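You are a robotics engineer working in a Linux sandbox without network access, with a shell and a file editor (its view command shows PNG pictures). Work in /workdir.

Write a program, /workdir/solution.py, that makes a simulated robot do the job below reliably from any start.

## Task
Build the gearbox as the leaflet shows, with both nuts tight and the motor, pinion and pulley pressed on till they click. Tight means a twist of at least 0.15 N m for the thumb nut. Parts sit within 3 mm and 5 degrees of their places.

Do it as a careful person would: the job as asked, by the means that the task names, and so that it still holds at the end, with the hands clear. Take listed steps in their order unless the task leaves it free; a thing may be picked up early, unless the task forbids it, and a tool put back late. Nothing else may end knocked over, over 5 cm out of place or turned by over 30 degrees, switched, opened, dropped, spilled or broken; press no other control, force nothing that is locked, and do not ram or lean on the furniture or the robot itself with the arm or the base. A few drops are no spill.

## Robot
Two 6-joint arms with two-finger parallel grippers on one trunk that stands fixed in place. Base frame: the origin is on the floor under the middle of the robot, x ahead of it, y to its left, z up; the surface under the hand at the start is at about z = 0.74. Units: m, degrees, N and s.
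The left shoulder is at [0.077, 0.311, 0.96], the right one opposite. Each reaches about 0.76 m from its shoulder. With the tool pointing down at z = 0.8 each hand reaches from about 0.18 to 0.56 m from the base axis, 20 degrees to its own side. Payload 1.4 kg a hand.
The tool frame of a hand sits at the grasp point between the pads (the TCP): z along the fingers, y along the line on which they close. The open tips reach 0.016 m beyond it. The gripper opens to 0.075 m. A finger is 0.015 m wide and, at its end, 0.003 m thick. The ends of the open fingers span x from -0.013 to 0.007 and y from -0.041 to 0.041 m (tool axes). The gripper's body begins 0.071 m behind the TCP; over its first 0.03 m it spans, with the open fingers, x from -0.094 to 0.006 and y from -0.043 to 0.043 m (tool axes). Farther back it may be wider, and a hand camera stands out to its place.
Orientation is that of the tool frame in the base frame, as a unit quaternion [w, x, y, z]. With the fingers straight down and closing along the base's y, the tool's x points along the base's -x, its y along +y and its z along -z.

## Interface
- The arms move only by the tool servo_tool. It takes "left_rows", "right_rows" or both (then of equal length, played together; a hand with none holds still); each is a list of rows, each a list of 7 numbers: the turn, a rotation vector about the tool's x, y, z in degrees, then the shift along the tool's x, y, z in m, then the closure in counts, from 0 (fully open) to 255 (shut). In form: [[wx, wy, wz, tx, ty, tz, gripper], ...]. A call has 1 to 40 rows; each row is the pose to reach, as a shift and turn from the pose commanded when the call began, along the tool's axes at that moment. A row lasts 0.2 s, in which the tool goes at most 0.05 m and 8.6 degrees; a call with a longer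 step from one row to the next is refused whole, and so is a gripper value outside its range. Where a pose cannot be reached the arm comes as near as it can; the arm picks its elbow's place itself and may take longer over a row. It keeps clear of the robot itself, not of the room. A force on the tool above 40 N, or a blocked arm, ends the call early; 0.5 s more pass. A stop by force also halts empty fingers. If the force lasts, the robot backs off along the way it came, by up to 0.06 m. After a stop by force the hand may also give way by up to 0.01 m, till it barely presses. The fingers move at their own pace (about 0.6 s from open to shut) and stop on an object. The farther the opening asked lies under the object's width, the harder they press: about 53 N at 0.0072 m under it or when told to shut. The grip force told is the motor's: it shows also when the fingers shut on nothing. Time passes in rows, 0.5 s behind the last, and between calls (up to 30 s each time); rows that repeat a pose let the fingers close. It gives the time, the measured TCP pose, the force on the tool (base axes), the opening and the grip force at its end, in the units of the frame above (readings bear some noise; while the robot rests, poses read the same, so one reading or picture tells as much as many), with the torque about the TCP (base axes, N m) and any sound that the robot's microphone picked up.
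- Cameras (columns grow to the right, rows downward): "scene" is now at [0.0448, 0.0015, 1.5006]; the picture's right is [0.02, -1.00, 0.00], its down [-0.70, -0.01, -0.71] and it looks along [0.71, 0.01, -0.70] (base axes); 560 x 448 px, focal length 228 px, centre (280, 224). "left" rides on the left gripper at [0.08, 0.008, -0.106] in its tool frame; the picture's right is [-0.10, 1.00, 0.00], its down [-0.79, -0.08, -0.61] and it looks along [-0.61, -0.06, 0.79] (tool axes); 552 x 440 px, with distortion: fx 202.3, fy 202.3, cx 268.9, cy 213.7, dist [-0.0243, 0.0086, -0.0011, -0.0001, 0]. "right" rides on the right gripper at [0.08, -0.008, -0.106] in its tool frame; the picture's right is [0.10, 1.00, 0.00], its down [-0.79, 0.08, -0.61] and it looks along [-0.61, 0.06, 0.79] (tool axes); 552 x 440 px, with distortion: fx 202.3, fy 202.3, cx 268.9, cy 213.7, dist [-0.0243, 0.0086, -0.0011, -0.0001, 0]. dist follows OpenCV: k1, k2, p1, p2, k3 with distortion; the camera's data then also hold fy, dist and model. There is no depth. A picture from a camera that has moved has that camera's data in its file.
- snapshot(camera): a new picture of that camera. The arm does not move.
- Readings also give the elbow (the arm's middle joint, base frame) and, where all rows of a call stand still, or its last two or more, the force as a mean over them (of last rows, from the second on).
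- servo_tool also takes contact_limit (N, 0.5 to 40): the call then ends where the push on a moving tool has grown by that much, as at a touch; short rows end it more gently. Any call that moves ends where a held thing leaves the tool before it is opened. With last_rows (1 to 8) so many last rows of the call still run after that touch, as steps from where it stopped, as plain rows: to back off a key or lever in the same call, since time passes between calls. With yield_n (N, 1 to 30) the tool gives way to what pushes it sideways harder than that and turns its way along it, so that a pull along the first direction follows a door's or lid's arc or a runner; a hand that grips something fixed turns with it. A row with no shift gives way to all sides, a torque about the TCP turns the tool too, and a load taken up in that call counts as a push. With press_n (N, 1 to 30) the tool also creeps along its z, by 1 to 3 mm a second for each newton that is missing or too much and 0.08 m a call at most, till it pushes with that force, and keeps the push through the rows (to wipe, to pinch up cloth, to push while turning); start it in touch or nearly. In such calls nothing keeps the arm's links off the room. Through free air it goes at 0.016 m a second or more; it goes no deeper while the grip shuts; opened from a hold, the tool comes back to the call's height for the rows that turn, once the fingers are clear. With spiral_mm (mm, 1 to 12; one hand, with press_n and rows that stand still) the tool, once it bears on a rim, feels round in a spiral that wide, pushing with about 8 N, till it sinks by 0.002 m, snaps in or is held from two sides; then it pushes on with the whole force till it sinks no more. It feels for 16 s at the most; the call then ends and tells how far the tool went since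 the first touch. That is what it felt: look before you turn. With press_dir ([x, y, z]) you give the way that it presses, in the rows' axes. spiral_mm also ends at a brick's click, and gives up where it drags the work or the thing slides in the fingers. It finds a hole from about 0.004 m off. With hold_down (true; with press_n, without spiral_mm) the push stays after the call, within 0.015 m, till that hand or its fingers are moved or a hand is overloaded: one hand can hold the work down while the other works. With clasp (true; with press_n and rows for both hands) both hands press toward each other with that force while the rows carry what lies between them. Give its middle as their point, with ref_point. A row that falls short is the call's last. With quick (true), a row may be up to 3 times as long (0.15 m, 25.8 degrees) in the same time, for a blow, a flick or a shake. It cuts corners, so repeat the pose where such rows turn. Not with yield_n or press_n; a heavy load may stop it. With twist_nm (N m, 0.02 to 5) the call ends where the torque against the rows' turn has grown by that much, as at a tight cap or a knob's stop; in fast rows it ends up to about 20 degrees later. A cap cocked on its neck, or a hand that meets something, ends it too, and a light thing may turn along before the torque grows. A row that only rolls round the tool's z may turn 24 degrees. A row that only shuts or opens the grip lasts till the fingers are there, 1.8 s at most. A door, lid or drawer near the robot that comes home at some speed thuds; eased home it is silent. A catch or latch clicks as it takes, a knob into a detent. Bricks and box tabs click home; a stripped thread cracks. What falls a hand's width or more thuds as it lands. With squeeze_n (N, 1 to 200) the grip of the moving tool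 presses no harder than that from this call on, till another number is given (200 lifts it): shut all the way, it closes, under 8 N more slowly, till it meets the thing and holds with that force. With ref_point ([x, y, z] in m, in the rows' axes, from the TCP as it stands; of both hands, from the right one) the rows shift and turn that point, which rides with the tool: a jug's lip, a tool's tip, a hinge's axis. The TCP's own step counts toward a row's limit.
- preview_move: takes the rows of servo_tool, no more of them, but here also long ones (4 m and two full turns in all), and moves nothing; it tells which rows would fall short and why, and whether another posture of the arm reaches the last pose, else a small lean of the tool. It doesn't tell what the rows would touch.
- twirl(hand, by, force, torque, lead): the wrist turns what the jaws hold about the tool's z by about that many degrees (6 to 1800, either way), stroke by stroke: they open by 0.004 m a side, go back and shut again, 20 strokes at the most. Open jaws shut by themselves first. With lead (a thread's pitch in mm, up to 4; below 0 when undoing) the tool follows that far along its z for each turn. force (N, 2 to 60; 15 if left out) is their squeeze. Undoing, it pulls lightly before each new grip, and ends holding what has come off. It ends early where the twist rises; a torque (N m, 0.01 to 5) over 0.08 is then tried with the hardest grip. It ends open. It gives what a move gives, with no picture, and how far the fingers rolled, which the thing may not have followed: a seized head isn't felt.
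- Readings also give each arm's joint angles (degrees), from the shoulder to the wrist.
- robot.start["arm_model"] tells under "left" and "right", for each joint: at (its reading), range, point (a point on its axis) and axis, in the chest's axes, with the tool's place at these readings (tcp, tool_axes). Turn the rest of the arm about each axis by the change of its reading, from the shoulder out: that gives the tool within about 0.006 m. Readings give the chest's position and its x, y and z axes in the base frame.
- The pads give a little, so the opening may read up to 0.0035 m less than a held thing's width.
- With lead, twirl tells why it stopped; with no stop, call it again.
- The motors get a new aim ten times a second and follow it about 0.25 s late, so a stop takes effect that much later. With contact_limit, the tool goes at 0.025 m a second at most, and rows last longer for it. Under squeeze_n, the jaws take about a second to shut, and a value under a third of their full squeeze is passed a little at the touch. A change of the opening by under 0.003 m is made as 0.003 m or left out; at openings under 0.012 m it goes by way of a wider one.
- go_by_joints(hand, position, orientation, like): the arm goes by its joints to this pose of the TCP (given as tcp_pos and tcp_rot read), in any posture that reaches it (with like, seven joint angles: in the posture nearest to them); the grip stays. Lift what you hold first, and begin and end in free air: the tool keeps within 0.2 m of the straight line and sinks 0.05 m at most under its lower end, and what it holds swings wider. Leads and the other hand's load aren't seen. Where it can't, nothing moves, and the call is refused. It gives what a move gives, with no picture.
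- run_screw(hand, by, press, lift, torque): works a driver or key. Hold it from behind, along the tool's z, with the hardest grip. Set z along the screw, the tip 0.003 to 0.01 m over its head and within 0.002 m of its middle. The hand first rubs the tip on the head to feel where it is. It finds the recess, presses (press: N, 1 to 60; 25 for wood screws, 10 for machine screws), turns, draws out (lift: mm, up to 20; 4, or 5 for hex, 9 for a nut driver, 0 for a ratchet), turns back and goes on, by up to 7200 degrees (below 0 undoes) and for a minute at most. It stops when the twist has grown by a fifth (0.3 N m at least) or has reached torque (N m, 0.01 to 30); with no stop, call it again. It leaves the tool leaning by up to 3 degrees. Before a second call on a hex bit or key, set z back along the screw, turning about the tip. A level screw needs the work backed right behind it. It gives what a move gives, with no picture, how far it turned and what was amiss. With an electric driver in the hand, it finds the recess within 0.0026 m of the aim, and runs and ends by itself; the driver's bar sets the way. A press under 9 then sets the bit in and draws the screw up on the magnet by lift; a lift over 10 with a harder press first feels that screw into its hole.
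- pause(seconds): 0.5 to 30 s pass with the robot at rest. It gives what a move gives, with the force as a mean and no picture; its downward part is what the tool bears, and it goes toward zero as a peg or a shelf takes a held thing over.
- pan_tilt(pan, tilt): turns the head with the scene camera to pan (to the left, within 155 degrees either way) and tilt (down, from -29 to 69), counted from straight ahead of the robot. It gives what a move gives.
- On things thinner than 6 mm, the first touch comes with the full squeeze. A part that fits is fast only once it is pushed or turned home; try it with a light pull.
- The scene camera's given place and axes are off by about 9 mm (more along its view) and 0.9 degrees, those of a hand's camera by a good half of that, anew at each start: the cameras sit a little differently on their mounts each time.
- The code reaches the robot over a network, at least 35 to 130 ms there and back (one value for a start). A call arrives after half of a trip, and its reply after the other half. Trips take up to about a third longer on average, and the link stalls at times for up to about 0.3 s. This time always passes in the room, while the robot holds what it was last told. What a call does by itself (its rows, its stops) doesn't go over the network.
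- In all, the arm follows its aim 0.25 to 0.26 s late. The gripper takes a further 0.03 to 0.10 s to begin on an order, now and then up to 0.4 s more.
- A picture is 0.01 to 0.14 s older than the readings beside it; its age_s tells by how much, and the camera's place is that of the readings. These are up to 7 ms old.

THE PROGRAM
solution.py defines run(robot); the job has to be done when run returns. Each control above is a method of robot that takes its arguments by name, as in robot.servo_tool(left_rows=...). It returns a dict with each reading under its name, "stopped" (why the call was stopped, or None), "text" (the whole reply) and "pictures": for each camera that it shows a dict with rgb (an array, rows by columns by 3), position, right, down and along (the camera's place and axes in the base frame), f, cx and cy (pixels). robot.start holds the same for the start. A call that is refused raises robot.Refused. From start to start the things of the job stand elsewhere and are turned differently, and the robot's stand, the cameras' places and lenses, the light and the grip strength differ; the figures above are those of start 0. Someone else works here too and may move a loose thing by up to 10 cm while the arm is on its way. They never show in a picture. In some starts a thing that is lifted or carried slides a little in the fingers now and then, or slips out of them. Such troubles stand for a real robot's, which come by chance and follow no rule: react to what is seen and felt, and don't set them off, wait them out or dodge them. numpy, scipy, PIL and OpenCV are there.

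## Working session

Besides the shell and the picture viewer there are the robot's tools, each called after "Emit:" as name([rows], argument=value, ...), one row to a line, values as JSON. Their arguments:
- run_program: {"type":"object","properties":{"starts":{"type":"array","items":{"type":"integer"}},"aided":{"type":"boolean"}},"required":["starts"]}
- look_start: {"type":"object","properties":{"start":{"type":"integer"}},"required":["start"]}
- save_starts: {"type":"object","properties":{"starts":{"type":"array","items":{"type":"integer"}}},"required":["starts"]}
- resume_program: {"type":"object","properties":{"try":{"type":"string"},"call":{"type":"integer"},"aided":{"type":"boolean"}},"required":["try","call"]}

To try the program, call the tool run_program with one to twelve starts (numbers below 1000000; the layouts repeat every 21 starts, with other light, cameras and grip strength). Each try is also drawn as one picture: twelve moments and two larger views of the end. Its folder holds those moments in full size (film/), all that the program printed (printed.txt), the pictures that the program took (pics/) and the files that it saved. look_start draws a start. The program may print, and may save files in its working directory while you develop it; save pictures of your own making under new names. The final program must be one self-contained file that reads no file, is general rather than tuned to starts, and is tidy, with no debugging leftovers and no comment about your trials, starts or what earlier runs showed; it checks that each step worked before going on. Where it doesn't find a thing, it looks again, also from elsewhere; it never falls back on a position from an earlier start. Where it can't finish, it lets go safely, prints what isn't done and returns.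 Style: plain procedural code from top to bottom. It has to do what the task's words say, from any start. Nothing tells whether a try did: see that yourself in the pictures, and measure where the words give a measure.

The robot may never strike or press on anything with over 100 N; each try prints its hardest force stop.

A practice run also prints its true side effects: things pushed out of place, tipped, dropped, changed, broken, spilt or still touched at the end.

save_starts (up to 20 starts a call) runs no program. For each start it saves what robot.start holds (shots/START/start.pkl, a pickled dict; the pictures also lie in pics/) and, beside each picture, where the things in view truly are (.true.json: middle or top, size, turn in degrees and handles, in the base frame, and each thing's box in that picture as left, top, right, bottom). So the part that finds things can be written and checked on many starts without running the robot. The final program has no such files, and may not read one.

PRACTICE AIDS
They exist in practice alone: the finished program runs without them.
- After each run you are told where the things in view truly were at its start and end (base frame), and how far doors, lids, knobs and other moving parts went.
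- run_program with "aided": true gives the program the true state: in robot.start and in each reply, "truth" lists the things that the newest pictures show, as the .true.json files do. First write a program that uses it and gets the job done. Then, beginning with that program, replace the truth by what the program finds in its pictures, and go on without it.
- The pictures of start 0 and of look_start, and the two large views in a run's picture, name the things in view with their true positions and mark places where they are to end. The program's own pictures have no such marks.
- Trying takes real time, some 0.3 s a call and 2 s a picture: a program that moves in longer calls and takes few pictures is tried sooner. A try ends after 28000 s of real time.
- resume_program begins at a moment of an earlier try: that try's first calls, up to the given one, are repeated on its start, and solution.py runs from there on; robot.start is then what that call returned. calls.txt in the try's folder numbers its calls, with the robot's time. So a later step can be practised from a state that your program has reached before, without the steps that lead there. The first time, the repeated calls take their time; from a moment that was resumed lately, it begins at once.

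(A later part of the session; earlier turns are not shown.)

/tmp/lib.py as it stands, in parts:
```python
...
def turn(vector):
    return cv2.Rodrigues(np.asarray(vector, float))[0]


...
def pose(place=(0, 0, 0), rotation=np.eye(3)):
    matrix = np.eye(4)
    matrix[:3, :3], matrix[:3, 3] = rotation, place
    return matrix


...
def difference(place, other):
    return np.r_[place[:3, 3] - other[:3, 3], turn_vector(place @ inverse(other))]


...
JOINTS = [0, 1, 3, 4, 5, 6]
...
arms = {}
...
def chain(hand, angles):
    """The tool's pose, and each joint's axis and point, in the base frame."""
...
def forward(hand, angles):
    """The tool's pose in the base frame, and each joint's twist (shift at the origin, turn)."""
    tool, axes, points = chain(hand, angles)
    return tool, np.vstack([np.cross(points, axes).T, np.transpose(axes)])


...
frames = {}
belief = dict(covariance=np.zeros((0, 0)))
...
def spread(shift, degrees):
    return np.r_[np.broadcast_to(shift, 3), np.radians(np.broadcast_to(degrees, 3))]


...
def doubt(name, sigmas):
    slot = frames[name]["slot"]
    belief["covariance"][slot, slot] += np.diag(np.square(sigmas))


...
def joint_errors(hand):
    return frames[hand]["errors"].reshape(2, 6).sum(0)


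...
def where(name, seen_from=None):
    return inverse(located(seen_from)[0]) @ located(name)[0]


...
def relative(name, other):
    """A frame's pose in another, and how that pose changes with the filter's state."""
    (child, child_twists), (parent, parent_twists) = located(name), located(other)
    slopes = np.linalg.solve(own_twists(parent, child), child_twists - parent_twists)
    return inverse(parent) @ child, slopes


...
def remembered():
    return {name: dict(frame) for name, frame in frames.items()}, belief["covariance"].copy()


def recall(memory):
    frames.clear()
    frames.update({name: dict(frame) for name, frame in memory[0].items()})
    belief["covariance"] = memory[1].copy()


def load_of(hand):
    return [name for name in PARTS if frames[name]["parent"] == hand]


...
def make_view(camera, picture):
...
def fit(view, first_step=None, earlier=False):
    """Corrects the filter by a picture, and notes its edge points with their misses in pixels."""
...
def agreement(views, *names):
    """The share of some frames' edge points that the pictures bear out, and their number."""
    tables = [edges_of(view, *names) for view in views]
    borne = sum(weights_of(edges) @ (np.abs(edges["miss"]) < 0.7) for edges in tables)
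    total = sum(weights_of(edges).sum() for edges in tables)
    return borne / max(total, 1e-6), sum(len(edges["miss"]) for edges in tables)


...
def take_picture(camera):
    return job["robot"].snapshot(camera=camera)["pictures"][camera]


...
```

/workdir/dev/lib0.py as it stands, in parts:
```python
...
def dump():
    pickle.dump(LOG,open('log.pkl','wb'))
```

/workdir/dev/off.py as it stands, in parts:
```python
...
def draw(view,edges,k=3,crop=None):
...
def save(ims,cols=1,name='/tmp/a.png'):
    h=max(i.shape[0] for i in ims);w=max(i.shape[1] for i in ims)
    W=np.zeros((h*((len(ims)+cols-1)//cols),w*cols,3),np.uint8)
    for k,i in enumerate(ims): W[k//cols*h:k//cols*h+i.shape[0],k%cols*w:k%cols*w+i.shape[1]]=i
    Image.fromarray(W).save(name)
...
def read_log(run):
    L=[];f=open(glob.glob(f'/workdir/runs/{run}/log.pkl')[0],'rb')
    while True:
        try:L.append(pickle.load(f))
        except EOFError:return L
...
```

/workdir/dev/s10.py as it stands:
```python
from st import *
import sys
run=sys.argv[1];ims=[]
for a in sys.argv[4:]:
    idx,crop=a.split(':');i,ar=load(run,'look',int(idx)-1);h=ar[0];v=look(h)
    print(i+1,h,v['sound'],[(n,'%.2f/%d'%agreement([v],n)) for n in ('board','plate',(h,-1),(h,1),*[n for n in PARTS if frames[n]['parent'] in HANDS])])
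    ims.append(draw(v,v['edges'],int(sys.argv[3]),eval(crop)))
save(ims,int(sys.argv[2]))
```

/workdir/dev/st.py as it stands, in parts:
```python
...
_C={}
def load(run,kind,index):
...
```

```bash
cd /workdir && cat > /tmp/q3.py <<'E'
import os,sys
os.environ['SRC']='a-i'
sys.path.insert(0,'/workdir/dev')
from off import *
L=read_log(sys.argv[1])
for i in range(int(sys.argv[2]),int(sys.argv[3])):
    n,k,r,aims=L[i]
    hs=[a[:-5] for a in k if 'rows' in a]
    if not hs: print(i,n,k); continue
    h=hs[0];ja=np.delete(np.array(r[h+'_joint angles']),2)
    print(i,h,len(k[h+'_rows']),'p',(np.array(r[h+'_tcp_pos'])*1000-[550,25,765]).round(1),'q',ja,'lead',(np.degrees(L[i+1][3][h])-ja).round(1),'F',r[h+'_ft_force'],'M',r[h+'_moment'],'gap',r[h+'_finger_gap'],r['stopped'] or '',r.get('heard') or '')
E
python3 /tmp/q3.py 015_start35 276 293 | cut -c1-250; python3 /tmp/q3.py 015_start35 307 320 | cut -c1-250; echo; python3 /tmp/q3.py 015_start21 302 308 | cut -c1-250;  python3 /tmp/q3.py 015_start21 370 386 | cut -c1-250
```

```text
276 snapshot {'camera': 'left'}
277 left 18 p [-166.3  325.   128.7] q [-11.7   8.3 115.2  40.8  75.3 -37.2] lead [-0.1  0.3  0.   0.2 -0.3 -0.4] F [3.6, -0.1, 0.7] M [0.03, 0.07, 0.05] gap 0.0749  
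278 right 19 p [79.6  0.3 60.4] q [ 25.5  65.5  51.3  20.4  60.  -65. ] lead [-0.2  0.6  1.1 -0.8 -0.4 -0.4] F [-4.9, -2.6, 1.9] M [-0.03, 0.06, -0.02] gap 0.032  
279 left 17 p [ 28.  194.1  62.8] q [ 9.7 39.9 91.7 10.7 92.6  0.3] lead [ 0.1  0.6  0.6 -0.7  0.5  0.4] F [0.5, 0.1, 2.1] M [0.01, 0.06, -0.06] gap 0.0749  
280 snapshot {'camera': 'left'}
281 snapshot {'camera': 'right'}
282 right 9 p [97.1 -0.6 25.3] q [ 24.6  74.9  40.4  22.3  59.3 -66. ] lead [-0.2  0.6  0.2 -0.2 -0.1 -0.2] F [-9.3, -3.1, 1.1] M [0.02, -0.03, -0.06] gap 0.032  
283 snapshot {'camera': 'right'}
284 right 5 p [96.4  1.  25.2] q [ 24.8  74.6  41.3  21.4  59.3 -66. ] lead [-0.2  0.8 -0.2  0.3  0.1 -0.2] F [-2.5, -1.4, 2.1] M [0.02, 0.05, 0.02] gap 0.032  
285 right 5 p [97.7 -1.1 25.1] q [ 24.7  74.2  42.3  20.5  59.8 -65.8] lead [-0.2  1.3 -1.   1.3 -0.1 -0.4] F [-7.3, -3.3, 2.4] M [0.0, -0.03, -0.01] gap 0.032  
286 right 5 p [98. -1. 25.] q [ 24.7  74.7  41.1  21.5  59.8 -66.2] lead [-0.1  1.1 -0.5  1.  -0.2 -0.3] F [-9.4, -3.8, 2.1] M [0.02, -0.03, -0.08] gap 0.032  
287 right 5 p [96.2 -1.8 24.7] q [ 24.7  74.5  41.3  22.   59.8 -66.1] lead [-0.1  1.5 -0.7  0.6 -0.3 -0.3] F [-10.5, -4.0, 2.8] M [-0.06, 0.11, -0.06] gap 0.032  
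288 right 5 p [97.1  0.6 24.6] q [ 24.7  74.7  41.2  21.3  59.3 -66.5] lead [-0.   1.5 -0.6  1.   0.   0.1] F [-12.5, -4.6, 3.6] M [0.01, -0.01, -0.08] gap 0.032  
289 right 2 p [99.5  1.8 24.9] q [ 24.8  75.6  39.6  21.8  59.4 -66.5] lead [-0.1  0.8  1.   0.3 -0.1  0.1] F [-11.9, -6.0, 2.8] M [0.03, -0.08, -0.04] gap 0.032  
290 right 2 p [99.5  1.9 24.5] q [ 24.8  75.7  39.4  22.   59.4 -66.5] lead [-0.1  0.7  1.2  0.1 -0.1  0.1] F [-8.2, -2.5, 2.9] M [-0.01, -0.03, -0.04] gap 0.0207  
291 right 7 p [97.3  0.3 38.8] q [ 24.7  74.5  37.9  25.6  59.3 -66.5] lead [-0.1 -1.6 -0.3 -0.1 -0.  -0. ] F [0.7, 1.1, -1.2] M [-0.03, 0.0, 0.01] gap 0.0117  
292 right 2 p [98.1  1.  41.7] q [ 24.7  74.4  37.6  25.8  59.3 -66.6] lead [-0.1 -1.5  0.  -0.3 -0.   0.1] F [0.4, 0.6, -2.5] M [0.03, 0.01, 0.0] gap 0.0218  
307 snapshot {'camera': 'left'}
308 left 9 p [94.9  5.6 14.5] q [ 19.5  72.1  46.   26.2  56.  -71.1] lead [-0.3  0.7  0.1 -0.3 -0.7 -0.7] F [-7.0, 1.6, 1.8] M [0.04, 0.05, 0.03] gap 0.032  
309 snapshot {'camera': 'left'}
310 pause {'seconds': 0.5}
311 snapshot {'camera': 'left'}
312 left 5 p [99.3  7.2 15.1] q [ 19.2  72.9  44.7  26.2  55.5 -71.8] lead [-0.4  0.1  1.2 -0.6 -0.4 -0.1] F [7.7, -3.4, -0.1] M [0.03, 0.07, -0.04] gap 0.032  
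313 left 5 p [96.2  8.5 14.2] q [ 19.1  71.3  48.1  24.   55.5 -71.2] lead [-0.2  1.1 -0.5  0.5 -0.2 -0.3] F [-6.1, 0.9, 2.3] M [0.05, 0.04, 0.01] gap 0.032  
314 left 5 p [96.6  8.6 14.3] q [ 19.1  71.9  46.8  25.3  55.6 -71.4] lead [-0.2  1.2 -0.7  0.3 -0.1 -0.4] F [-5.7, 1.4, 1.5] M [0.03, 0.11, 0.07] gap 0.032  
315 left 5 p [99.5  8.2 14.4] q [ 19.1  72.6  45.3  25.8  55.9 -71.5] lead [-0.2  0.8  0.6 -0.2 -0.3 -0.3] F [-6.4, 1.9, 1.2] M [0.0, 0.07, 0.03] gap 0.032  
316 left 5 p [97.5  8.7 14.2] q [ 19.1  71.8  47.1  24.7  55.7 -71.5] lead [-0.1  1.4 -0.7  0.7 -0.1 -0.3] F [-5.7, 1.1, 2.3] M [0.06, 0.07, 0.06] gap 0.032  
317 left 2 p [99.3  7.8 14.4] q [ 19.1  72.1  46.6  24.5  55.7 -71.4] lead [-0.1  1.3 -0.1  0.7 -0.1 -0.4] F [-5.6, 1.5, 2.4] M [0.02, 0.05, 0.05] gap 0.032  
318 left 2 p [102.    6.8  16.8] q [ 19.1  72.1  46.6  23.8  55.6 -71.6] lead [-0.1  1.3 -0.1  1.4 -0.  -0.2] F [-4.1, 1.6, 3.0] M [-0.08, -0.04, 0.02] gap 0.0043  
319 left 2 p [99.8  7.7 11.2] q [ 19.1  73.1  45.2  25.4  55.5 -71.6] lead [-0.1  0.3  1.3 -0.2  0.1 -0.2] F [-4.3, 1.3, 1.6] M [0.02, -0.05, 0.03] gap 0.014  

302 snapshot {'camera': 'left'}
303 right 20 p [79.3  6.5 66.3] q [ 25.2  68.6  43.5  26.5  57.  -63.5] lead [-0.1 -0.9  0.9 -1.  -0.3 -0.3] F [1.7, 1.4, 0.1] M [-0.07, 0.06, -0.08] gap 0.0319  
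304 left 13 p [ 18.  188.5  74.6] q [10.9 35.8 96.9  7.4 94.8  3.2] lead [-0.2  0.8  0.2 -0.6 -0.3 -0.2] F [-2.0, -0.2, 1.5] M [0.03, 0.09, 0.03] gap 0.0749  
305 snapshot {'camera': 'left'}
306 snapshot {'camera': 'right'}
307 pause {'seconds': 0.5}
370 right 28 p [81.3  5.6 83.4] q [ 25.4  63.3  52.   19.2  58.4 -63.7] lead [ 0.2  0.5  0.8 -0.7 -0.3 -0.3] F [2.0, 0.7, 1.7] M [-0.02, 0.07, -0.05] gap 0.0323  
371 left 13 p [-46.9 182.8 111.7] q [ 20.5  27.3  99.8  26.3 124.7  45.6] lead [ 0.1 -0.3  0.1  0.   0.2  0.4] F [3.7, -1.7, 1.1] M [0.02, 0.07, -0.06] gap 0.0749  
372 snapshot {'camera': 'left'}
373 snapshot {'camera': 'right'}
374 pause {'seconds': 0.5}
375 snapshot {'camera': 'right'}
376 right 9 p [101.1  13.9  53.6] q [ 25.3  72.   42.9  17.8  58.  -64.4] lead [-0.2  0.4  0.4  0.1 -0.1 -0.3] F [-7.6, -2.4, 1.3] M [0.03, -0.03, -0.05] gap 0.0323  
377 snapshot {'camera': 'right'}
378 pause {'seconds': 0.5}
379 snapshot {'camera': 'right'}
380 right 5 p [101.7  12.3  55.8] q [ 25.1  71.8  42.7  18.3  58.2 -64.3] lead [-0.3  1.3 -0.9  0.5 -0.2 -0.3] F [-9.3, -3.0, 1.2] M [0.05, -0.02, -0.03] gap 0.0323  
381 right 5 p [100.8   9.6  46.2] q [ 24.9  72.6  43.   18.   58.1 -64.4] lead [-0.3  1.5 -1.6  1.  -0.2 -0.2] F [-11.4, -4.0, 1.2] M [0.03, 0.04, -0.06] gap 0.0323  
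382 right 2 p [103.2   9.   46.9] q [ 24.8  73.5  41.   19.2  58.  -64.5] lead [-0.2  0.6  0.4 -0.2 -0.1 -0.1] F [-2.9, -1.3, 0.4] M [0.05, 0.02, -0.07] gap 0.0209  
383 right 7 p [101.3   7.6  66.6] q [ 24.8  71.7  39.5  23.2  58.  -64.6] lead [-0.2 -1.2 -0.3 -0.4 -0.1  0. ] F [2.4, 0.8, -2.6] M [0.0, -0.05, 0.01] gap 0.0209  
384 snapshot {'camera': 'right'}
385 pause {'seconds': 0.5}
```

```bash
cd /workdir && cat src/b_state.py; cat dev/snap.py
```

```text
# ---------------------------------------------------------------- arms

JOINTS = [0, 1, 3, 4, 5, 6]
ELBOW, STRETCHED = 2, np.radians(16)
arms = {}


def set_up_arm(hand, start):
    model = start["arm_model"][hand]
    u, _, vt = np.linalg.svd(np.array(model["tool_axes"]).T)
    chest = np.array(start["chest position"])
    arms[hand] = dict(axes=unit(np.array(model["axis"], float)[JOINTS]),
                      points=(np.array(model["point"])[JOINTS] + chest) * 1000,
                      zero=np.radians(model["at"])[JOINTS],
                      limits=np.radians(model["range"])[JOINTS],
                      tool=pose((model["tcp"] + chest) * 1000, u @ vt))
    arms[hand]["limits"][ELBOW, 0] = STRETCHED + 0.02


def chain(hand, angles):
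    """The tool's pose, and each joint's axis and point, in the base frame."""
    arm, link, axes, points = arms[hand], np.eye(4), [], []
    for axis, point, angle in zip(arm["axes"], arm["points"], angles - arm["zero"]):
        axes.append(link[:3, :3] @ axis)
        points.append(link[:3, :3] @ point + link[:3, 3])
        rotation = turn(axis * angle)
        link = link @ pose(point - rotation @ point, rotation)
    return link @ arm["tool"], axes, points


def forward(hand, angles):
    """The tool's pose in the base frame, and each joint's twist (shift at the origin, turn)."""
    tool, axes, points = chain(hand, angles)
    return tool, np.vstack([np.cross(points, axes).T, np.transpose(axes)])


def backward(hand, goal, angles):
    """Joint angles near the given ones for a tool pose in the base frame, and the miss."""
    for _ in range(25):
        tool, twists = forward(hand, angles)
        twists[:3] -= cross_matrix(tool[:3, 3]) @ twists[3:]
        twists[3:] *= 300
        miss = difference(goal, tool) * np.repeat([1, 300], 3)
        if np.abs(miss).max() < 0.005:
            break
        normal, pull = twists.T @ twists + np.eye(6), twists.T @ miss
        if angles[ELBOW] + np.linalg.solve(normal, pull)[ELBOW] < STRETCHED:
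            normal[ELBOW], pull[ELBOW] = np.eye(6)[ELBOW], STRETCHED - angles[ELBOW]
        step = np.linalg.solve(normal, pull)
        angles = angles + step / max(1, np.abs(step).max() / 0.4)
    return angles, np.linalg.norm(miss)


# ---------------------------------------------------------------- the filter

frames = {}
belief = dict(covariance=np.zeros((0, 0)))
SAG = np.radians(0.15)


def spread(shift, degrees):
    return np.r_[np.broadcast_to(shift, 3), np.radians(np.broadcast_to(degrees, 3))]


def new_slot(sigmas):
    old = belief["covariance"]
    belief["covariance"] = np.diag(np.r_[np.zeros(len(old)), np.square(sigmas)])
    belief["covariance"][:len(old), :len(old)] = old
    return slice(len(old), len(old) + len(sigmas))


def set_frame(name, parent, local, sigmas, solids=None):
    """Adds a frame, or starts its estimate afresh."""
    frame = frames.setdefault(name, dict(solids=[]))
    if "slot" not in frame:
        frame["slot"] = new_slot(sigmas)
    frame.update(parent=parent, local=local, solids=frame["solids"] if solids is None else solids)
    belief["covariance"][frame["slot"]] = 0
    belief["covariance"][:, frame["slot"]] = 0
    doubt(name, sigmas)


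def doubt(name, sigmas):
    slot = frames[name]["slot"]
    belief["covariance"][slot, slot] += np.diag(np.square(sigmas))


def set_up_hand(hand, start):
    set_up_arm(hand, start)
    slot = new_slot([np.radians(2)] * 6 + [SAG] * 6)
    frames[hand] = dict(parent="base", slot=slot, errors=np.zeros(12), solids=palm(SIDE[hand]))
    for side in (-1, 1):
        frames[hand, side] = dict(parent=hand, solids=finger(side))
    read_arm(hand, start)
    mount = inverse(read_pose(hand, start)) @ camera_pose(start["pictures"][hand])
    set_up_camera(hand, hand, mount, 1)


def set_up_camera(camera, parent, mount, looseness):
    """A camera's place is least certain along its view."""
    set_frame(camera + " camera", parent, mount, looseness * spread(3.3, 0.4))
    slot, depth = frames[camera + " camera"]["slot"], np.r_[7 * looseness * mount[:3, 2], 0, 0, 0]
    belief["covariance"][slot, slot] += np.outer(depth, depth)


def read_pose(hand, reply):
    rotation = Rotation.from_quat(np.roll(reply[hand + "_tcp_rot"], -1)).as_matrix()
    return pose(np.array(reply[hand + "_tcp_pos"]) * 1000, rotation)


def camera_pose(picture):
    u, _, vt = np.linalg.svd(np.array([picture[k] for k in ("right", "down", "along")]).T)
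    return pose(np.array(picture["position"]) * 1000, u @ vt)


def read_arm(hand, reply):
    """Takes in a reading. The part of the joint errors that hangs on the posture fades."""
    arm, frame = arms[hand], frames[hand]
    rough = np.radians(reply[hand + "_joint angles"])[JOINTS]
    angles = backward(hand, read_pose(hand, reply), rough)[0]
    kept = np.exp(-np.linalg.norm(angles - arm.get("angles", angles)) / 0.6)
    slot = slice(frame["slot"].start + 6, frame["slot"].stop)
    covariance = belief["covariance"]
    covariance[slot] *= kept
    covariance[:, slot] *= kept
    covariance[slot, slot] += np.eye(6) * SAG ** 2 * (1 - kept ** 2)
    frame["errors"] = frame["errors"] * np.repeat([1, kept], 6)
    arm.update(angles=angles, gap=reply[hand + "_finger_gap"] * 1000)
    for side in (-1, 1):
        frames[hand, side]["local"] = pose((0, side * arm["gap"] / 2, 0))


def joint_errors(hand):
    return frames[hand]["errors"].reshape(2, 6).sum(0)


def located(name):
    """A frame's pose on the bench, and how it twists with the filter's state."""
    if name is None:
        return np.eye(4), np.zeros((6, len(belief["covariance"])))
    frame = frames[name]
    parent, twists = located(frame["parent"])
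    if name in HANDS:
        local, own = forward(name, arms[name]["angles"] + joint_errors(name))
        twists[:, frame["slot"]] = np.tile(own_twists(parent, parent) @ own, 2)
    else:
        local = frame["local"]
        if "slot" in frame:
            twists[:, frame["slot"]] = own_twists(parent, parent @ local)
    return parent @ local, twists


def own_twists(parent, child):
    twists = np.kron(np.eye(2), parent[:3, :3])
    twists[:3, 3:] = cross_matrix(child[:3, 3]) @ parent[:3, :3]
    return twists


def where(name, seen_from=None):
    return inverse(located(seen_from)[0]) @ located(name)[0]


def nudge(change):
    for name, frame in frames.items():
        if name in HANDS:
            frame["errors"] = frame["errors"] + change[frame["slot"]]
        elif "slot" in frame:
            step, local = change[frame["slot"]], frame["local"]
            frame["local"] = pose(local[:3, 3] + step[:3], turn(step[3:]) @ local[:3, :3])


def relative(name, other):
    """A frame's pose in another, and how that pose changes with the filter's state."""
    (child, child_twists), (parent, parent_twists) = located(name), located(other)
    slopes = np.linalg.solve(own_twists(parent, child), child_twists - parent_twists)
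    return inverse(parent) @ child, slopes


def attach(name, parent):
    local, slopes = relative(name, parent)
    change = np.eye(len(belief["covariance"]))
    change[frames[name]["slot"]] = slopes
    belief["covariance"] = change @ belief["covariance"] @ change.T
    frames[name].update(parent=parent, local=local)


def constrain(name, other, goal, sigmas):
    """Tells the filter that a frame lies at that pose in another, where the sigmas are finite."""
    local, slopes = relative(name, other)
    miss = difference(goal, local)
    told = np.isfinite(sigmas)
    slopes, covariance = slopes[told], belief["covariance"]
    expected = slopes @ covariance @ slopes.T + np.diag(np.square(sigmas[told]))
    gain = np.linalg.solve(expected, slopes @ covariance).T
    belief["covariance"] = covariance - gain @ expected @ gain.T
    nudge(gain @ miss[told])


def remembered():
    return {name: dict(frame) for name, frame in frames.items()}, belief["covariance"].copy()


def recall(memory):
    frames.clear()
    frames.update({name: dict(frame) for name, frame in memory[0].items()})
    belief["covariance"] = memory[1].copy()


def load_of(hand):
    return [name for name in PARTS if frames[name]["parent"] == hand]


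def lose(name):
    frames[name].update(parent=None, solids=[])


def known(name):
    return bool(frames[name]["solids"])


def seat_of(name):
    return where("plate") @ pose((0, PARTS[name]["y"], PARTS[name]["seat"]))


def offset_of(name):
    """How far a part's foot is from its seat."""
    return where(name)[:3, 3] - seat_of(name)[:3, 3]


def tipped_over(name):
    return tipping_of(where(name)) > 20


def standing(name):
    """A part's place, with its turn only if that matters."""
    place = where(name)
    turned = name in ("bridge", "motor") and not tipped_over(name)
    return pose(place[:3, 3]) @ yawed(heading_of(place) if turned else 0)
# snap.py RUN : replays a run's own solution.py on its log and keeps the state at the start of some functions
import sys,glob,pickle,os,copy,numpy as np
from PIL import Image
d=glob.glob(f'/workdir/runs/{sys.argv[1]}')[0]
L=[];f=open(d+'/log.pkl','rb')
while True:
    try:L.append(pickle.load(f))
    except EOFError:break
os.makedirs('/tmp/rp'+sys.argv[1],exist_ok=True);os.chdir('/tmp/rp'+sys.argv[1])
G={'__name__':'x'};exec(compile(open(d+'/solution.py').read(),'sol','exec'),G)
files={c:sorted(glob.glob(f'{d}/pics/*_{c}.png'),key=lambda f:int(os.path.basename(f).split('_')[0]))[1:] for c in('left','right','scene')}
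PIC={};ST=[]
class R:
    class Refused(Exception):pass
    start=L[0][2];i=0
    def __getattr__(s,n):
        def f(**k):
            R.i+=1;assert R.i<R.stop;m,kk,r,_=L[R.i];assert m==n,(R.i,m,n)
            r=dict(r);r.pop('wall',0)
            for c in list(r.get('pictures',{})):
                PIC[R.i]=files[c].pop(0);r['pictures']=dict(r['pictures']);r['pictures'][c]=dict(r['pictures'][c],rgb=np.array(Image.open(PIC[R.i]).convert('RGB')))
            return r
        return f
def wrap(n):
    g=G[n]
    def w(*a,**k):
        fr={x:dict(y,solids=list(y['solids'])) for x,y in G['frames'].items()}
        ST.append((n,R.i+1,a if n!='inspect' else a[:1],fr,G['belief']['covariance'].astype(np.float64).copy(),copy.deepcopy(G['arms']),copy.deepcopy(G['PARTS'])))
        return g(*a,**k)
    G[n]=w
for n in('fit_part','put_down','inspect','travel','survey','look','confirm'): wrap(n)
R.stop=int(sys.argv[2]) if len(sys.argv)>2 else 10**9
try:G['run'](R())
except BaseException as e:print(repr(e))
pickle.dump((ST,PIC),open(d+'/states.pkl','wb'));print(sys.argv[1],len(ST),R.i,len(L))
```

```bash
cd /workdir/dev && (OMP_NUM_THREADS=1 timeout 570 python3 snap.py 015_start21 413 > /tmp/snap21.txt 2>&1 & OMP_NUM_THREADS=1 timeout 570 python3 snap.py 015_start35 465 > /tmp/snap35.txt 2>&1; wait; tail -n2 /tmp/snap21.txt /tmp/snap35.txt)
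```

```text
==> /tmp/snap21.txt <==
AssertionError()
015_start21 293 413 740

==> /tmp/snap35.txt <==
AssertionError()
015_start35 363 465 792
```

```bash
cd /workdir/dev && cat > /tmp/q4.py <<'E'
import sys;sys.path.insert(0,'/workdir/dev')
from st import *
run=sys.argv[1];h=sys.argv[2]
load(run,'look',0)
import st
ST=st._C[run][0]
for n,i,a,fr,cov,ar,pa in ST:
    if n=='look' and int(sys.argv[3])<=i<=int(sys.argv[4]) and a[0]==h:
        load(run,'look',i)
        s=frames[h]['slot']
        print(i,'q',np.degrees(arms[h]['angles']).round(0),'err',np.degrees(joint_errors(h)).round(2),'sig',np.degrees(np.sqrt(np.diag(cov)[s][:6])).round(2),'tcp',where(h)[:3,3].round(1))
E
python3 /tmp/q4.py 015_start21 right 200 413 | cut -c1-220; OMP_NUM_THREADS=1 python3 s10.py 015_start21 2 2 '307:(0,0,552,440)' '378:(0,0,552,440)' 2>&1 | tail -12 | cut -c1-250
```

```text
203 q [ 45.  37.  97.  30. 132.  75.] err [-3.84  0.07  0.72  6.23 -0.44  1.88] sig [0.08 0.19 0.19 0.18 0.1  0.1 ] tcp [-112.1  -84.5   45.7]
207 q [ 45.  37.  97.  30. 132.  75.] err [-3.81  0.08  0.7   6.23 -0.45  1.87] sig [0.08 0.19 0.19 0.18 0.1  0.1 ] tcp [-112.1  -84.    45.6]
210 q [ 48.  40.  90.  36. 132.  77.] err [-3.76  0.05  0.73  6.28 -0.46  1.95] sig [0.08 0.19 0.19 0.18 0.1  0.1 ] tcp [-109.7  -59.2   54.4]
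221 q [ 48.  41.  90.  36. 132.  77.] err [-3.82  0.09  0.8   6.31 -0.41  1.96] sig [0.07 0.19 0.19 0.18 0.1  0.1 ] tcp [-110.   -59.4   53.3]
229 q [ 48.  41.  90.  36. 132.  77.] err [-3.78  0.07  0.77  6.3  -0.4   1.95] sig [0.07 0.18 0.19 0.17 0.1  0.1 ] tcp [-110.   -58.9   53.3]
233 q [ 48.  41.  90.  36. 132.  77.] err [-3.8   0.07  0.77  6.32 -0.43  1.98] sig [0.07 0.18 0.19 0.17 0.1  0.1 ] tcp [-110.1  -58.9   53.3]
237 q [ 15.  32. 109. -14.  79. -13.] err [-3.7   0.05  0.79  6.39 -0.5   2.16] sig [0.07 0.18 0.19 0.17 0.1  0.1 ] tcp [  16.7 -173.8   70.4]
239 q [ 15.  36. 110. -20.  79. -13.] err [-3.51  0.01  0.74  6.67 -0.45  2.58] sig [0.07 0.18 0.18 0.16 0.09 0.09] tcp [  17.4 -174.9   40.6]
244 q [ 47.  52.  63.  13. 110.  16.] err [-3.65 -0.06  0.79  6.62 -0.45  2.34] sig [0.07 0.18 0.18 0.16 0.09 0.09] tcp [-11.7  91.4 111. ]
251 q [ 48.  52.  65.   9. 111.  16.] err [-3.68 -0.21  1.03  6.89 -0.54  2.39] sig [0.07 0.17 0.17 0.15 0.09 0.09] tcp [-13.1  93.6 101.3]
254 q [ 48.  52.  67.   6. 111.  16.] err [-3.46 -0.29  1.01  6.91 -0.49  2.3 ] sig [0.07 0.17 0.17 0.15 0.09 0.09] tcp [-14.5  94.3 101.9]
258 q [ 47.  51.  65.   9. 111.  16.] err [-3.42 -0.29  1.    6.87 -0.48  2.28] sig [0.07 0.17 0.17 0.15 0.09 0.09] tcp [-11.9  93.1 111.8]
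266 q [ 47.  57.  69.   1. 111.  16.] err [-3.47 -0.16  0.91  6.86 -0.53  2.35] sig [0.07 0.17 0.17 0.14 0.09 0.09] tcp [-13.7  93.4  49.6]
270 q [ 47.  57.  68.   1. 111.  16.] err [-3.57 -0.13  1.05  6.85 -0.64  2.29] sig [0.07 0.16 0.17 0.14 0.08 0.09] tcp [-13.3  92.4  46.5]
274 q [ 47.  54.  66.   7. 111.  16.] err [-3.58 -0.1   1.03  6.81 -0.61  2.32] sig [0.07 0.16 0.17 0.14 0.08 0.09] tcp [-12.9  93.5  80.7]
279 q [16. 49. 71. 16. 88. -7.] err [-3.34 -0.02  0.79  6.72 -0.63  2.44] sig [0.07 0.16 0.17 0.14 0.08 0.08] tcp [  80.4 -169.    72.4]
283 q [15. 51. 74. 12. 88. -6.] err [-3.42 -0.12  0.81  6.89 -0.47  2.53] sig [0.06 0.16 0.16 0.14 0.08 0.08] tcp [  78.9 -172.2   41.9]
289 q [27. 33. 89. 14. 89. -5.] err [-3.51 -0.2   0.83  6.88 -0.44  2.49] sig [0.06 0.16 0.16 0.14 0.08 0.08] tcp [-10.2 -94.3 111.2]
297 q [27. 39. 95.  3. 89. -5.] err [-3.7  -0.15  0.9   6.8  -0.47  2.48] sig [0.06 0.15 0.16 0.14 0.08 0.08] tcp [-10.7 -94.1  49. ]
301 q [27. 36. 92.  9. 89. -5.] err [-3.55 -0.22  0.92  6.77 -0.45  2.46] sig [0.06 0.15 0.16 0.13 0.08 0.08] tcp [-11.7 -91.1  84.7]
306 q [ 25.  68.  44.  26.  57. -64.] err [-3.72 -0.31  0.85  6.81 -0.46  2.43] sig [0.06 0.15 0.15 0.13 0.08 0.08] tcp [82.3 -7.1 47.7]
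313 q [ 25.  67.  45.  25.  57. -64.] err [-3.71 -0.31  0.86  6.81 -0.46  2.43] sig [0.06 0.15 0.15 0.13 0.08 0.08] tcp [80.9 -4.  54.1]
320 q [ 25.  67.  43.  26.  57. -63.] err [-3.71 -0.3   0.86  6.81 -0.46  2.43] sig [0.06 0.15 0.15 0.13 0.08 0.08] tcp [87.  -4.3 64.4]
327 q [ 25.  67.  44.  26.  57. -63.] err [-3.71 -0.3   0.86  6.8  -0.46  2.43] sig [0.06 0.15 0.15 0.13 0.08 0.08] tcp [82.8 -4.1 56.7]
334 q [ 25.  67.  45.  26.  57. -64.] err [-3.71 -0.3   0.86  6.8  -0.46  2.43] sig [0.06 0.15 0.15 0.13 0.08 0.08] tcp [83.1 -5.9 58.5]
341 q [ 25.  67.  45.  26.  57. -63.] err [-3.7  -0.3   0.86  6.8  -0.46  2.43] sig [0.06 0.15 0.15 0.13 0.08 0.08] tcp [82.1 -5.5 57.5]
348 q [ 25.  67.  45.  25.  57. -63.] err [-3.7  -0.29  0.86  6.8  -0.46  2.43] sig [0.06 0.15 0.15 0.13 0.08 0.08] tcp [82.3 -5.3 55.9]
355 q [ 26.  67.  44.  25.  57. -64.] err [-3.7  -0.29  0.86  6.8  -0.46  2.43] sig [0.06 0.15 0.15 0.13 0.08 0.08] tcp [84.2 -2.4 59.8]
363 q [ 23.  12. 108.  30.  95.   9.] err [-3.63 -0.21  0.89  6.76 -0.46  2.42] sig [0.06 0.15 0.15 0.13 0.08 0.08] tcp [-118.8 -188.4  139. ]
367 q [ 21.  44.  65.  42. 112.  40.] err [-3.63 -0.15  0.83  6.7  -0.48  2.4 ] sig [0.06 0.14 0.15 0.13 0.08 0.08] tcp [  26.  -172.3  124.7]
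373 q [ 25.  63.  52.  19.  58. -64.] err [-3.62 -0.15  0.83  6.73 -0.48  2.4 ] sig [0.06 0.14 0.15 0.12 0.08 0.07] tcp [84.1 -7.  61.1]
377 q [ 25.  72.  43.  18.  58. -64.] err [-3.7  -0.65  1.94  6.56 -0.64  2.37] sig [0.06 0.14 0.14 0.12 0.08 0.07] tcp [102.4  -0.7  29.8]
384 q [ 25.  72.  40.  23.  58. -65.] err [-3.38 -1.23  3.09  6.68 -0.67  2.23] sig [0.06 0.14 0.14 0.12 0.08 0.07] tcp [96.9 -5.8 42.4]
388 q [ 31.  42.  87.   0.  63. -60.] err [-3.59 -0.15  1.15  6.72 -0.7   2.35] sig [0.06 0.14 0.14 0.12 0.08 0.07] tcp [ 4.8  0.9 90.9]
397 q [ 31.  42.  93.  -4.  62. -60.] err [-3.73  0.1   0.8   6.73 -0.73  2.39] sig [0.06 0.13 0.14 0.12 0.07 0.07] tcp [-10.   -6.5  61.8]
401 q [ 31.  43.  92.  -3.  63. -60.] err [-3.63  0.01  0.68  6.85 -0.75  2.48] sig [0.06 0.13 0.13 0.12 0.07 0.07] tcp [-10.9  -3.7  63. ]
405 q [ 32.  43.  91.  -2.  65. -60.] err [-3.77  0.01  0.66  6.87 -0.73  2.45] sig [0.06 0.13 0.13 0.12 0.07 0.07] tcp [-10.   -5.2  61.6]
409 q [ 32.  37.  93.   2.  65. -60.] err [-3.71  0.05  0.62  6.88 -0.68  2.42] sig [0.06 0.13 0.13 0.12 0.07 0.07] tcp [-25.4  -6.7  93.7]
      look failed right 0.02
      look failed right 0.5
      look failed right 1
307 right False [('board', '0.68/231'), ('plate', '0.66/101'), (('right', -1), '1.00/18'), (('right', 1), '1.00/18')]
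      look failed right 0.02
378 right True [('board', '0.42/142'), ('plate', '0.53/82'), (('right', -1), '1.00/18'), (('right', 1), '1.00/18')]
```

View /tmp/a.png

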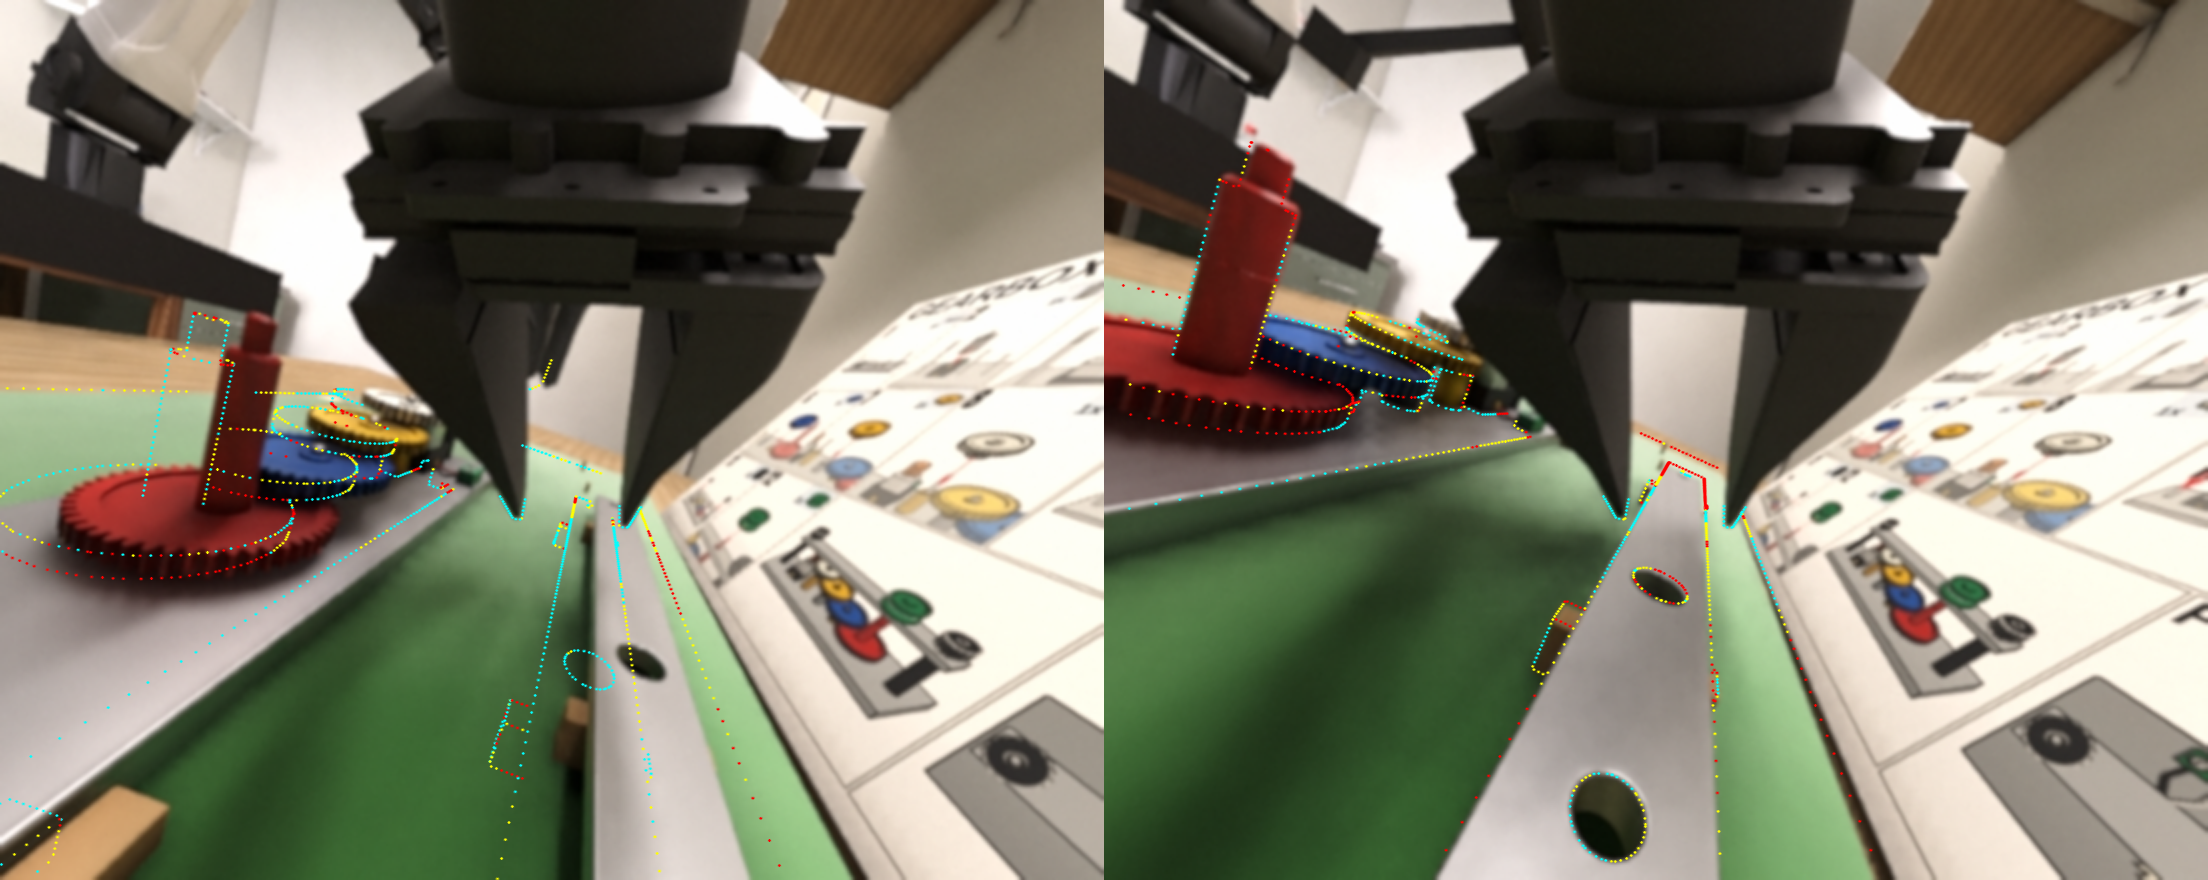

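```bash
cd /workdir/dev && cat > /tmp/q5.py <<'E'
import sys;sys.path.insert(0,'/workdir/dev')
from st import *
import off
run=sys.argv[1]
ims=[]
for idx in map(int,sys.argv[2:]):
    i,a=load(run,'look',idx);h=a[0]
    view=make_view(h,off.take_picture(h))
    before=where(h);mem=remembered();best=(0,)
    for k in range(10):
        recall(mem)
        belief['covariance']*=0.01
        doubt('base',spread(8,1.0))
        g=np.zeros(len(belief['covariance']));g[frames['base']['slot']][:3]=np.random.default_rng(k).normal(size=3)*6*(k>0)
        fit(view,g)
        s=agreement([view],'board','plate','bridge','red gear')[0]
        if s>best[0]+0.01: best=(s,difference(where(h),before),draw(view,view['edges'],2))
    d=best[1];print(i,h,'q',np.degrees(arms[h]['angles']).round(0),'share %.2f'%best[0],'d',d[:3],np.degrees(d[3:]),'at',before[:3,3])
    ims.append(best[2])
save(ims[:4],2)
E
OMP_NUM_THREADS=1 python3 /tmp/q5.py 015_start21 306 305 377 384 313 320 355 373 388
```

```text
306 right q [ 25.  68.  44.  26.  57. -64.] share 0.73 d [-10.71  -1.29  -4.74] [-0.09  0.6  -0.01] at [82.29 -7.11 47.71]
305 left q [11. 36. 97.  7. 95.  3.] share 0.74 d [-0.28 -1.65  0.06] [-0.08  0.11  0.06] at [ 15.38 189.23  79.58]
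377 right q [ 25.  72.  43.  18.  58. -64.] share 0.68 d [-7.58  0.37 -0.59] [ 0.02 -0.03  0.1 ] at [102.44  -0.66  29.85]
384 right q [ 25.  72.  40.  23.  58. -65.] share 0.67 d [-5.67 -1.28 -2.53] [ 0.43 -0.26 -0.31] at [96.95 -5.77 42.36]
313 right q [ 25.  67.  45.  25.  57. -64.] share 0.73 d [-8.49 -3.47 -5.82] [-0.07  0.59 -0.11] at [80.9  -4.   54.08]
320 right q [ 25.  67.  43.  26.  57. -63.] share 0.70 d [-9.99 -1.49 -3.07] [-0.09  0.49  0.16] at [86.96 -4.26 64.39]
355 right q [ 26.  67.  44.  25.  57. -64.] share 0.72 d [-7.74 -3.97 -2.73] [-0.06  0.51 -0.12] at [84.25 -2.44 59.83]
373 right q [ 25.  63.  52.  19.  58. -64.] share 0.73 d [-4.47 -3.35 -1.75] [-0.02  0.39 -0.15] at [84.09 -7.   61.14]
388 right q [ 31.  42.  87.   0.  63. -60.] share 0.50 d [-6.91 12.18  4.48] [-0.74 -0.97  0.11] at [ 4.83  0.92 90.9 ]
```

```bash
cd /workdir/dev && cat > cal.py <<'E'
# cal.py RUN HAND : free camera poses of all looks of a hand -> /tmp/cal_RUN_HAND.pkl
import sys;sys.path.insert(0,'/workdir/dev')
from st import *
import off,st
run,h=sys.argv[1:3]
load(run,'look',0);ST=st._C[run][0];L=st._C[run][2];out=[]
for n,i,a,*_ in ST:
    if n!='look' or a[0]!=h: continue
    try:
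        load(run,'look',i);view=make_view(h,off.take_picture(h))
    except Exception as e: continue
    if not arms[h]['aligned']: continue
    mem=remembered();best=(0,)
    for k in range(8):
        recall(mem)
        belief['covariance']*=0.01
        doubt('base',spread(6,0.8))
        g=np.zeros(len(belief['covariance']));g[frames['base']['slot']][:3]=np.random.default_rng(k).normal(size=3)*6*(k>0)
        fit(view,g)
        s=agreement([view],'board','plate')[0]
        if s>best[0]+0.02:
            sl=relative(h+' camera',None)[1]
            best=(s,where(h+' camera'),sl@belief['covariance']@sl.T)
        if best[0]>0.68: break
    recall(mem)
    j=next(m for m in range(i-1,-1,-1) if L[m][0]!='snapshot')
    out.append(dict(i=i,share=best[0],eye=best[1],cov=best[2],q=arms[h]['angles'].copy(),raw=np.radians(L[j][2][h+'_joint angles'])[JOINTS],pred=where(h+' camera'),load=load_of(h),lead=arms[h]['aim']-arms[h]['angles']))
pickle.dump((out,dict(arm=arms[h],base=where('base'),mount=frames[h+' camera']['local'],err=frames[h]['errors'][:6])),open(f'/tmp/cal_{run}_{h}.pkl','wb'))
print(len(out))
E
(OMP_NUM_THREADS=1 python3 cal.py 015_start21 right & OMP_NUM_THREADS=1 python3 cal.py 015_start35 right; wait) 2>&1 | tail
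```

```text
80
69
```

```bash
cd /workdir/dev && cat > cal2.py <<'E'
import sys,os;os.environ['SRC']='a-i';sys.path.insert(0,'/workdir/dev')
from off import *
from scipy.optimize import least_squares
run,h=sys.argv[1:3]
out,S=pickle.load(open(f'/tmp/cal_{run}_{h}.pkl','rb'));arms[h]=S['arm']
out=[o for o in out if o['share']>0.62]
def step(T,s): return pose(T[:3,3]+s[:3],turn(s[3:])@T[:3,:3])
def grav(q):
    tool,axes,pts=chain(h,q)
    ms=[((pts[1]+pts[2])/2,2,1.0),((pts[2]+pts[3])/2,3,1.0),(pts[4],5,0.6),((pts[5]+tool[:3,3])/2,6,1.0)]
    return np.array([sum(m*9.81*np.cross(p-pts[j],[0,0,-1])@axes[j]/1000 for p,k,m in ms if j<k) for j in range(6)])
for o in out: o['g']=grav(o['q']);o['W']=np.linalg.inv(np.linalg.cholesky(o['cov']+np.diag(spread(0.7,0.15)**2)))
qm=np.mean([o['q'] for o in out],0)
def pred(p,o,mode):
    e=S['err']+p[:6]
    if 'g' in mode: e=e+p[18:24]*o['g']
    if 's' in mode: e=e+p[24:30]*(o['q']-qm)
    q=o['raw'] if 'r' in mode else o['q']
    if 'k' in mode:
        keep=arms[h]['points'].copy();arms[h]['points']=keep+p[30:48].reshape(6,3)
    T=step(S['base'],p[6:12])@forward(h,q+e)[0]@step(S['mount'],p[12:18])
    if 'k' in mode: arms[h]['points']=keep
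    return T
pri=np.r_[np.radians([4]*6),spread(20,0.3),spread(10,1),np.radians([.5,.5,.5,2,2,2]),[0.02]*6,[3]*18]
print(len(out),'filter err',np.degrees(S['err']))
for mode in sys.argv[3:]:
    f=lambda p:np.r_[np.concatenate([o['W']@difference(o['eye'],pred(p*pri,o,mode)) for o in out]),p]
    r=least_squares(f,np.zeros(48),loss='soft_l1',f_scale=2);p=r.x*pri
    R=np.array([difference(o['eye'],pred(p,o,mode)) for o in out])
    print(mode,'cost %.0f'%r.cost,'err',np.degrees(S['err']+p[:6]),'base',p[6:9],np.degrees(p[9:12]),'mount',p[12:15],'g',np.degrees(p[18:24]),'s',100*p[24:30],'k',p[30:48].round(1) if 'k' in mode else '')
    far=[k for k,o in enumerate(out) if np.degrees(o['q'][2])<58]
    print('  rms',R[:,:3].std(0),np.degrees(R[:,3:].std(0)),' far:',[(out[k]['i'],int(np.degrees(out[k]['q'][2])),R[k,:3].round(0).tolist()) for k in far[:6]])
E
OMP_NUM_THREADS=1 python3 cal2.py 015_start21 right c g s r gk | cut -c1-420; OMP_NUM_THREADS=1 python3 cal2.py 015_start35 right c g s r | cut -c1-420
```

```text
66 filter err [-3.58  0.09  0.53  6.74 -0.5   2.35]
c cost 245 err [-3.43  0.94 -0.53  7.35 -0.54  2.69] base [ 0.34 -6.27 -2.14] [-0.04 -0.18 -0.  ] mount [-3.01  2.88 -0.58] g [0. 0. 0. 0. 0. 0.] s [0. 0. 0. 0. 0. 0.] k 
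  rms [1.59 1.19 0.87] [0.11 0.13 0.12]  far: [(306, 43, [-3.0, 1.0, -1.0]), (313, 45, [-1.0, -1.0, -3.0]), (320, 43, [-2.0, 1.0, 0.0]), (327, 44, [-1.0, -1.0, -1.0]), (334, 44, [-2.0, 1.0, -1.0]), (341, 45, [-1.0, -0.0, -1.0])]
g cost 218 err [-3.43  0.18 -0.9   7.64 -0.58  2.66] base [ 3.31 -4.94 -5.25] [-0.   -0.31  0.  ] mount [-3.19  2.69 -0.35] g [0.   0.03 0.09 0.09 0.52 0.55] s [0. 0. 0. 0. 0. 0.] k 
  rms [1.6  1.07 0.84] [0.09 0.11 0.11]  far: [(306, 43, [-3.0, 1.0, -1.0]), (313, 45, [-1.0, -2.0, -2.0]), (320, 43, [-2.0, 1.0, 0.0]), (327, 44, [-1.0, -1.0, -1.0]), (334, 44, [-2.0, 1.0, -0.0]), (341, 45, [-1.0, -1.0, -0.0])]
s cost 197 err [-3.42  0.59 -0.17  7.35 -0.58  2.62] base [ 1.12 -4.8  -2.14] [-0.   -0.17  0.  ] mount [-2.04  2.4   0.01] g [ 0.  0.  0. -0.  0. -0.] s [-0.74 -0.67 -1.07 -0.64 -0.5  -0.19] k 
  rms [1.46 0.91 0.76] [0.09 0.11 0.14]  far: [(306, 43, [-3.0, 0.0, -1.0]), (313, 45, [-1.0, -2.0, -2.0]), (320, 43, [-2.0, 0.0, 0.0]), (327, 44, [-1.0, -1.0, -1.0]), (334, 44, [-1.0, 1.0, -0.0]), (341, 45, [-1.0, -1.0, -0.0])]
r cost 252 err [-3.42  0.92 -0.52  7.34 -0.56  2.72] base [ 0.11 -7.1  -2.26] [-0.07 -0.17 -0.  ] mount [-3.08  2.99 -0.54] g [0. 0. 0. 0. 0. 0.] s [0. 0. 0. 0. 0. 0.] k 
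  rms [1.61 1.18 0.88] [0.11 0.14 0.13]  far: [(306, 43, [-3.0, 1.0, -1.0]), (313, 45, [-1.0, -2.0, -2.0]), (320, 43, [-2.0, 1.0, 0.0]), (327, 44, [-1.0, -1.0, -1.0]), (334, 44, [-2.0, 1.0, -1.0]), (341, 45, [-1.0, -0.0, -1.0])]
gk cost 163 err [-2.89 -0.84  1.49  6.98 -0.44  3.  ] base [ 5.4   1.2  -6.95] [ 0.02 -0.24  0.01] mount [ 0.25  0.62 -2.83] g [-0.    0.04 -0.08  0.24  0.65 -0.04] s [-0. -0.  0. -0. -0. -0.] k [ 4.4  2.7  0.  -0.9  0.6  2.2  3.3 -2.  -2.1 -1.3  0.9  1.3 -1.2 -1.9 -1.7 -3.4 -0.2  0. ]
  rms [1.1  0.88 0.74] [0.08 0.1  0.11]  far: [(306, 43, [-2.0, 1.0, -1.0]), (313, 45, [-0.0, -1.0, -2.0]), (320, 43, [-1.0, 1.0, 1.0]), (327, 44, [-0.0, -1.0, -1.0]), (334, 44, [-1.0, 1.0, -0.0]), (341, 45, [-0.0, -1.0, -0.0])]
80 filter err [-2.63  0.79  0.22 -0.22 -0.93  1.81]
c cost 196 err [-2.46  1.49  0.09 -0.52 -1.1   2.11] base [ 6.86 -4.07  3.62] [-0.07 -0.39  0.01] mount [1.62 0.87 1.58] g [0. 0. 0. 0. 0. 0.] s [0. 0. 0. 0. 0. 0.] k 
  rms [0.7  0.92 0.62] [0.09 0.11 0.19]  far: [(14, 50, [0.0, -2.0, 1.0]), (93, 43, [-1.0, 1.0, -0.0]), (103, 43, [-1.0, 1.0, -0.0]), (112, 43, [-0.0, 1.0, -0.0]), (116, 43, [0.0, 1.0, -1.0]), (241, 49, [1.0, -2.0, 0.0])]
g cost 165 err [-2.44  0.34  0.08 -0.18 -1.2   2.11] base [10.64 -3.2  -1.98] [-0.06 -0.54  0.01] mount [0.46 0.73 0.33] g [0.   0.05 0.04 0.09 0.22 0.38] s [0. 0. 0. 0. 0. 0.] k 
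  rms [0.6  0.87 0.54] [0.1  0.09 0.18]  far: [(14, 50, [0.0, -2.0, 0.0]), (93, 43, [-1.0, 1.0, -0.0]), (103, 43, [-1.0, 1.0, 0.0]), (112, 43, [-0.0, 0.0, 0.0]), (116, 43, [0.0, 0.0, -0.0]), (241, 49, [1.0, -2.0, 1.0])]
s cost 158 err [-2.43  0.98  0.06  0.07 -1.09  2.1 ] base [ 7.53 -2.96 -2.34] [-0.04 -0.37  0.01] mount [ 0.33  0.49 -0.41] g [-0. -0. -0.  0.  0. -0.] s [-0.71  0.52 -0.03 -0.22 -0.38  0.01] k 
  rms [0.6  0.86 0.53] [0.09 0.1  0.17]  far: [(14, 50, [1.0, -2.0, 0.0]), (93, 43, [-0.0, 1.0, -0.0]), (103, 43, [-0.0, 1.0, 0.0]), (112, 43, [-0.0, 0.0, 0.0]), (116, 43, [0.0, 0.0, -0.0]), (241, 49, [1.0, -1.0, 0.0])]
r cost 212 err [-2.47  1.39  0.16 -0.53 -1.09  2.11] base [ 6.08 -4.05  3.53] [-0.09 -0.34  0.01] mount [1.55 0.93 1.52] g [0. 0. 0. 0. 0. 0.] s [0. 0. 0. 0. 0. 0.] k 
  rms [0.77 0.97 0.63] [0.1  0.11 0.19]  far: [(14, 50, [0.0, -2.0, 1.0]), (93, 43, [-1.0, 1.0, 0.0]), (103, 43, [-1.0, 0.0, -0.0]), (112, 43, [-0.0, 1.0, 0.0]), (116, 43, [0.0, 1.0, -0.0]), (241, 49, [1.0, -3.0, 0.0])]
```

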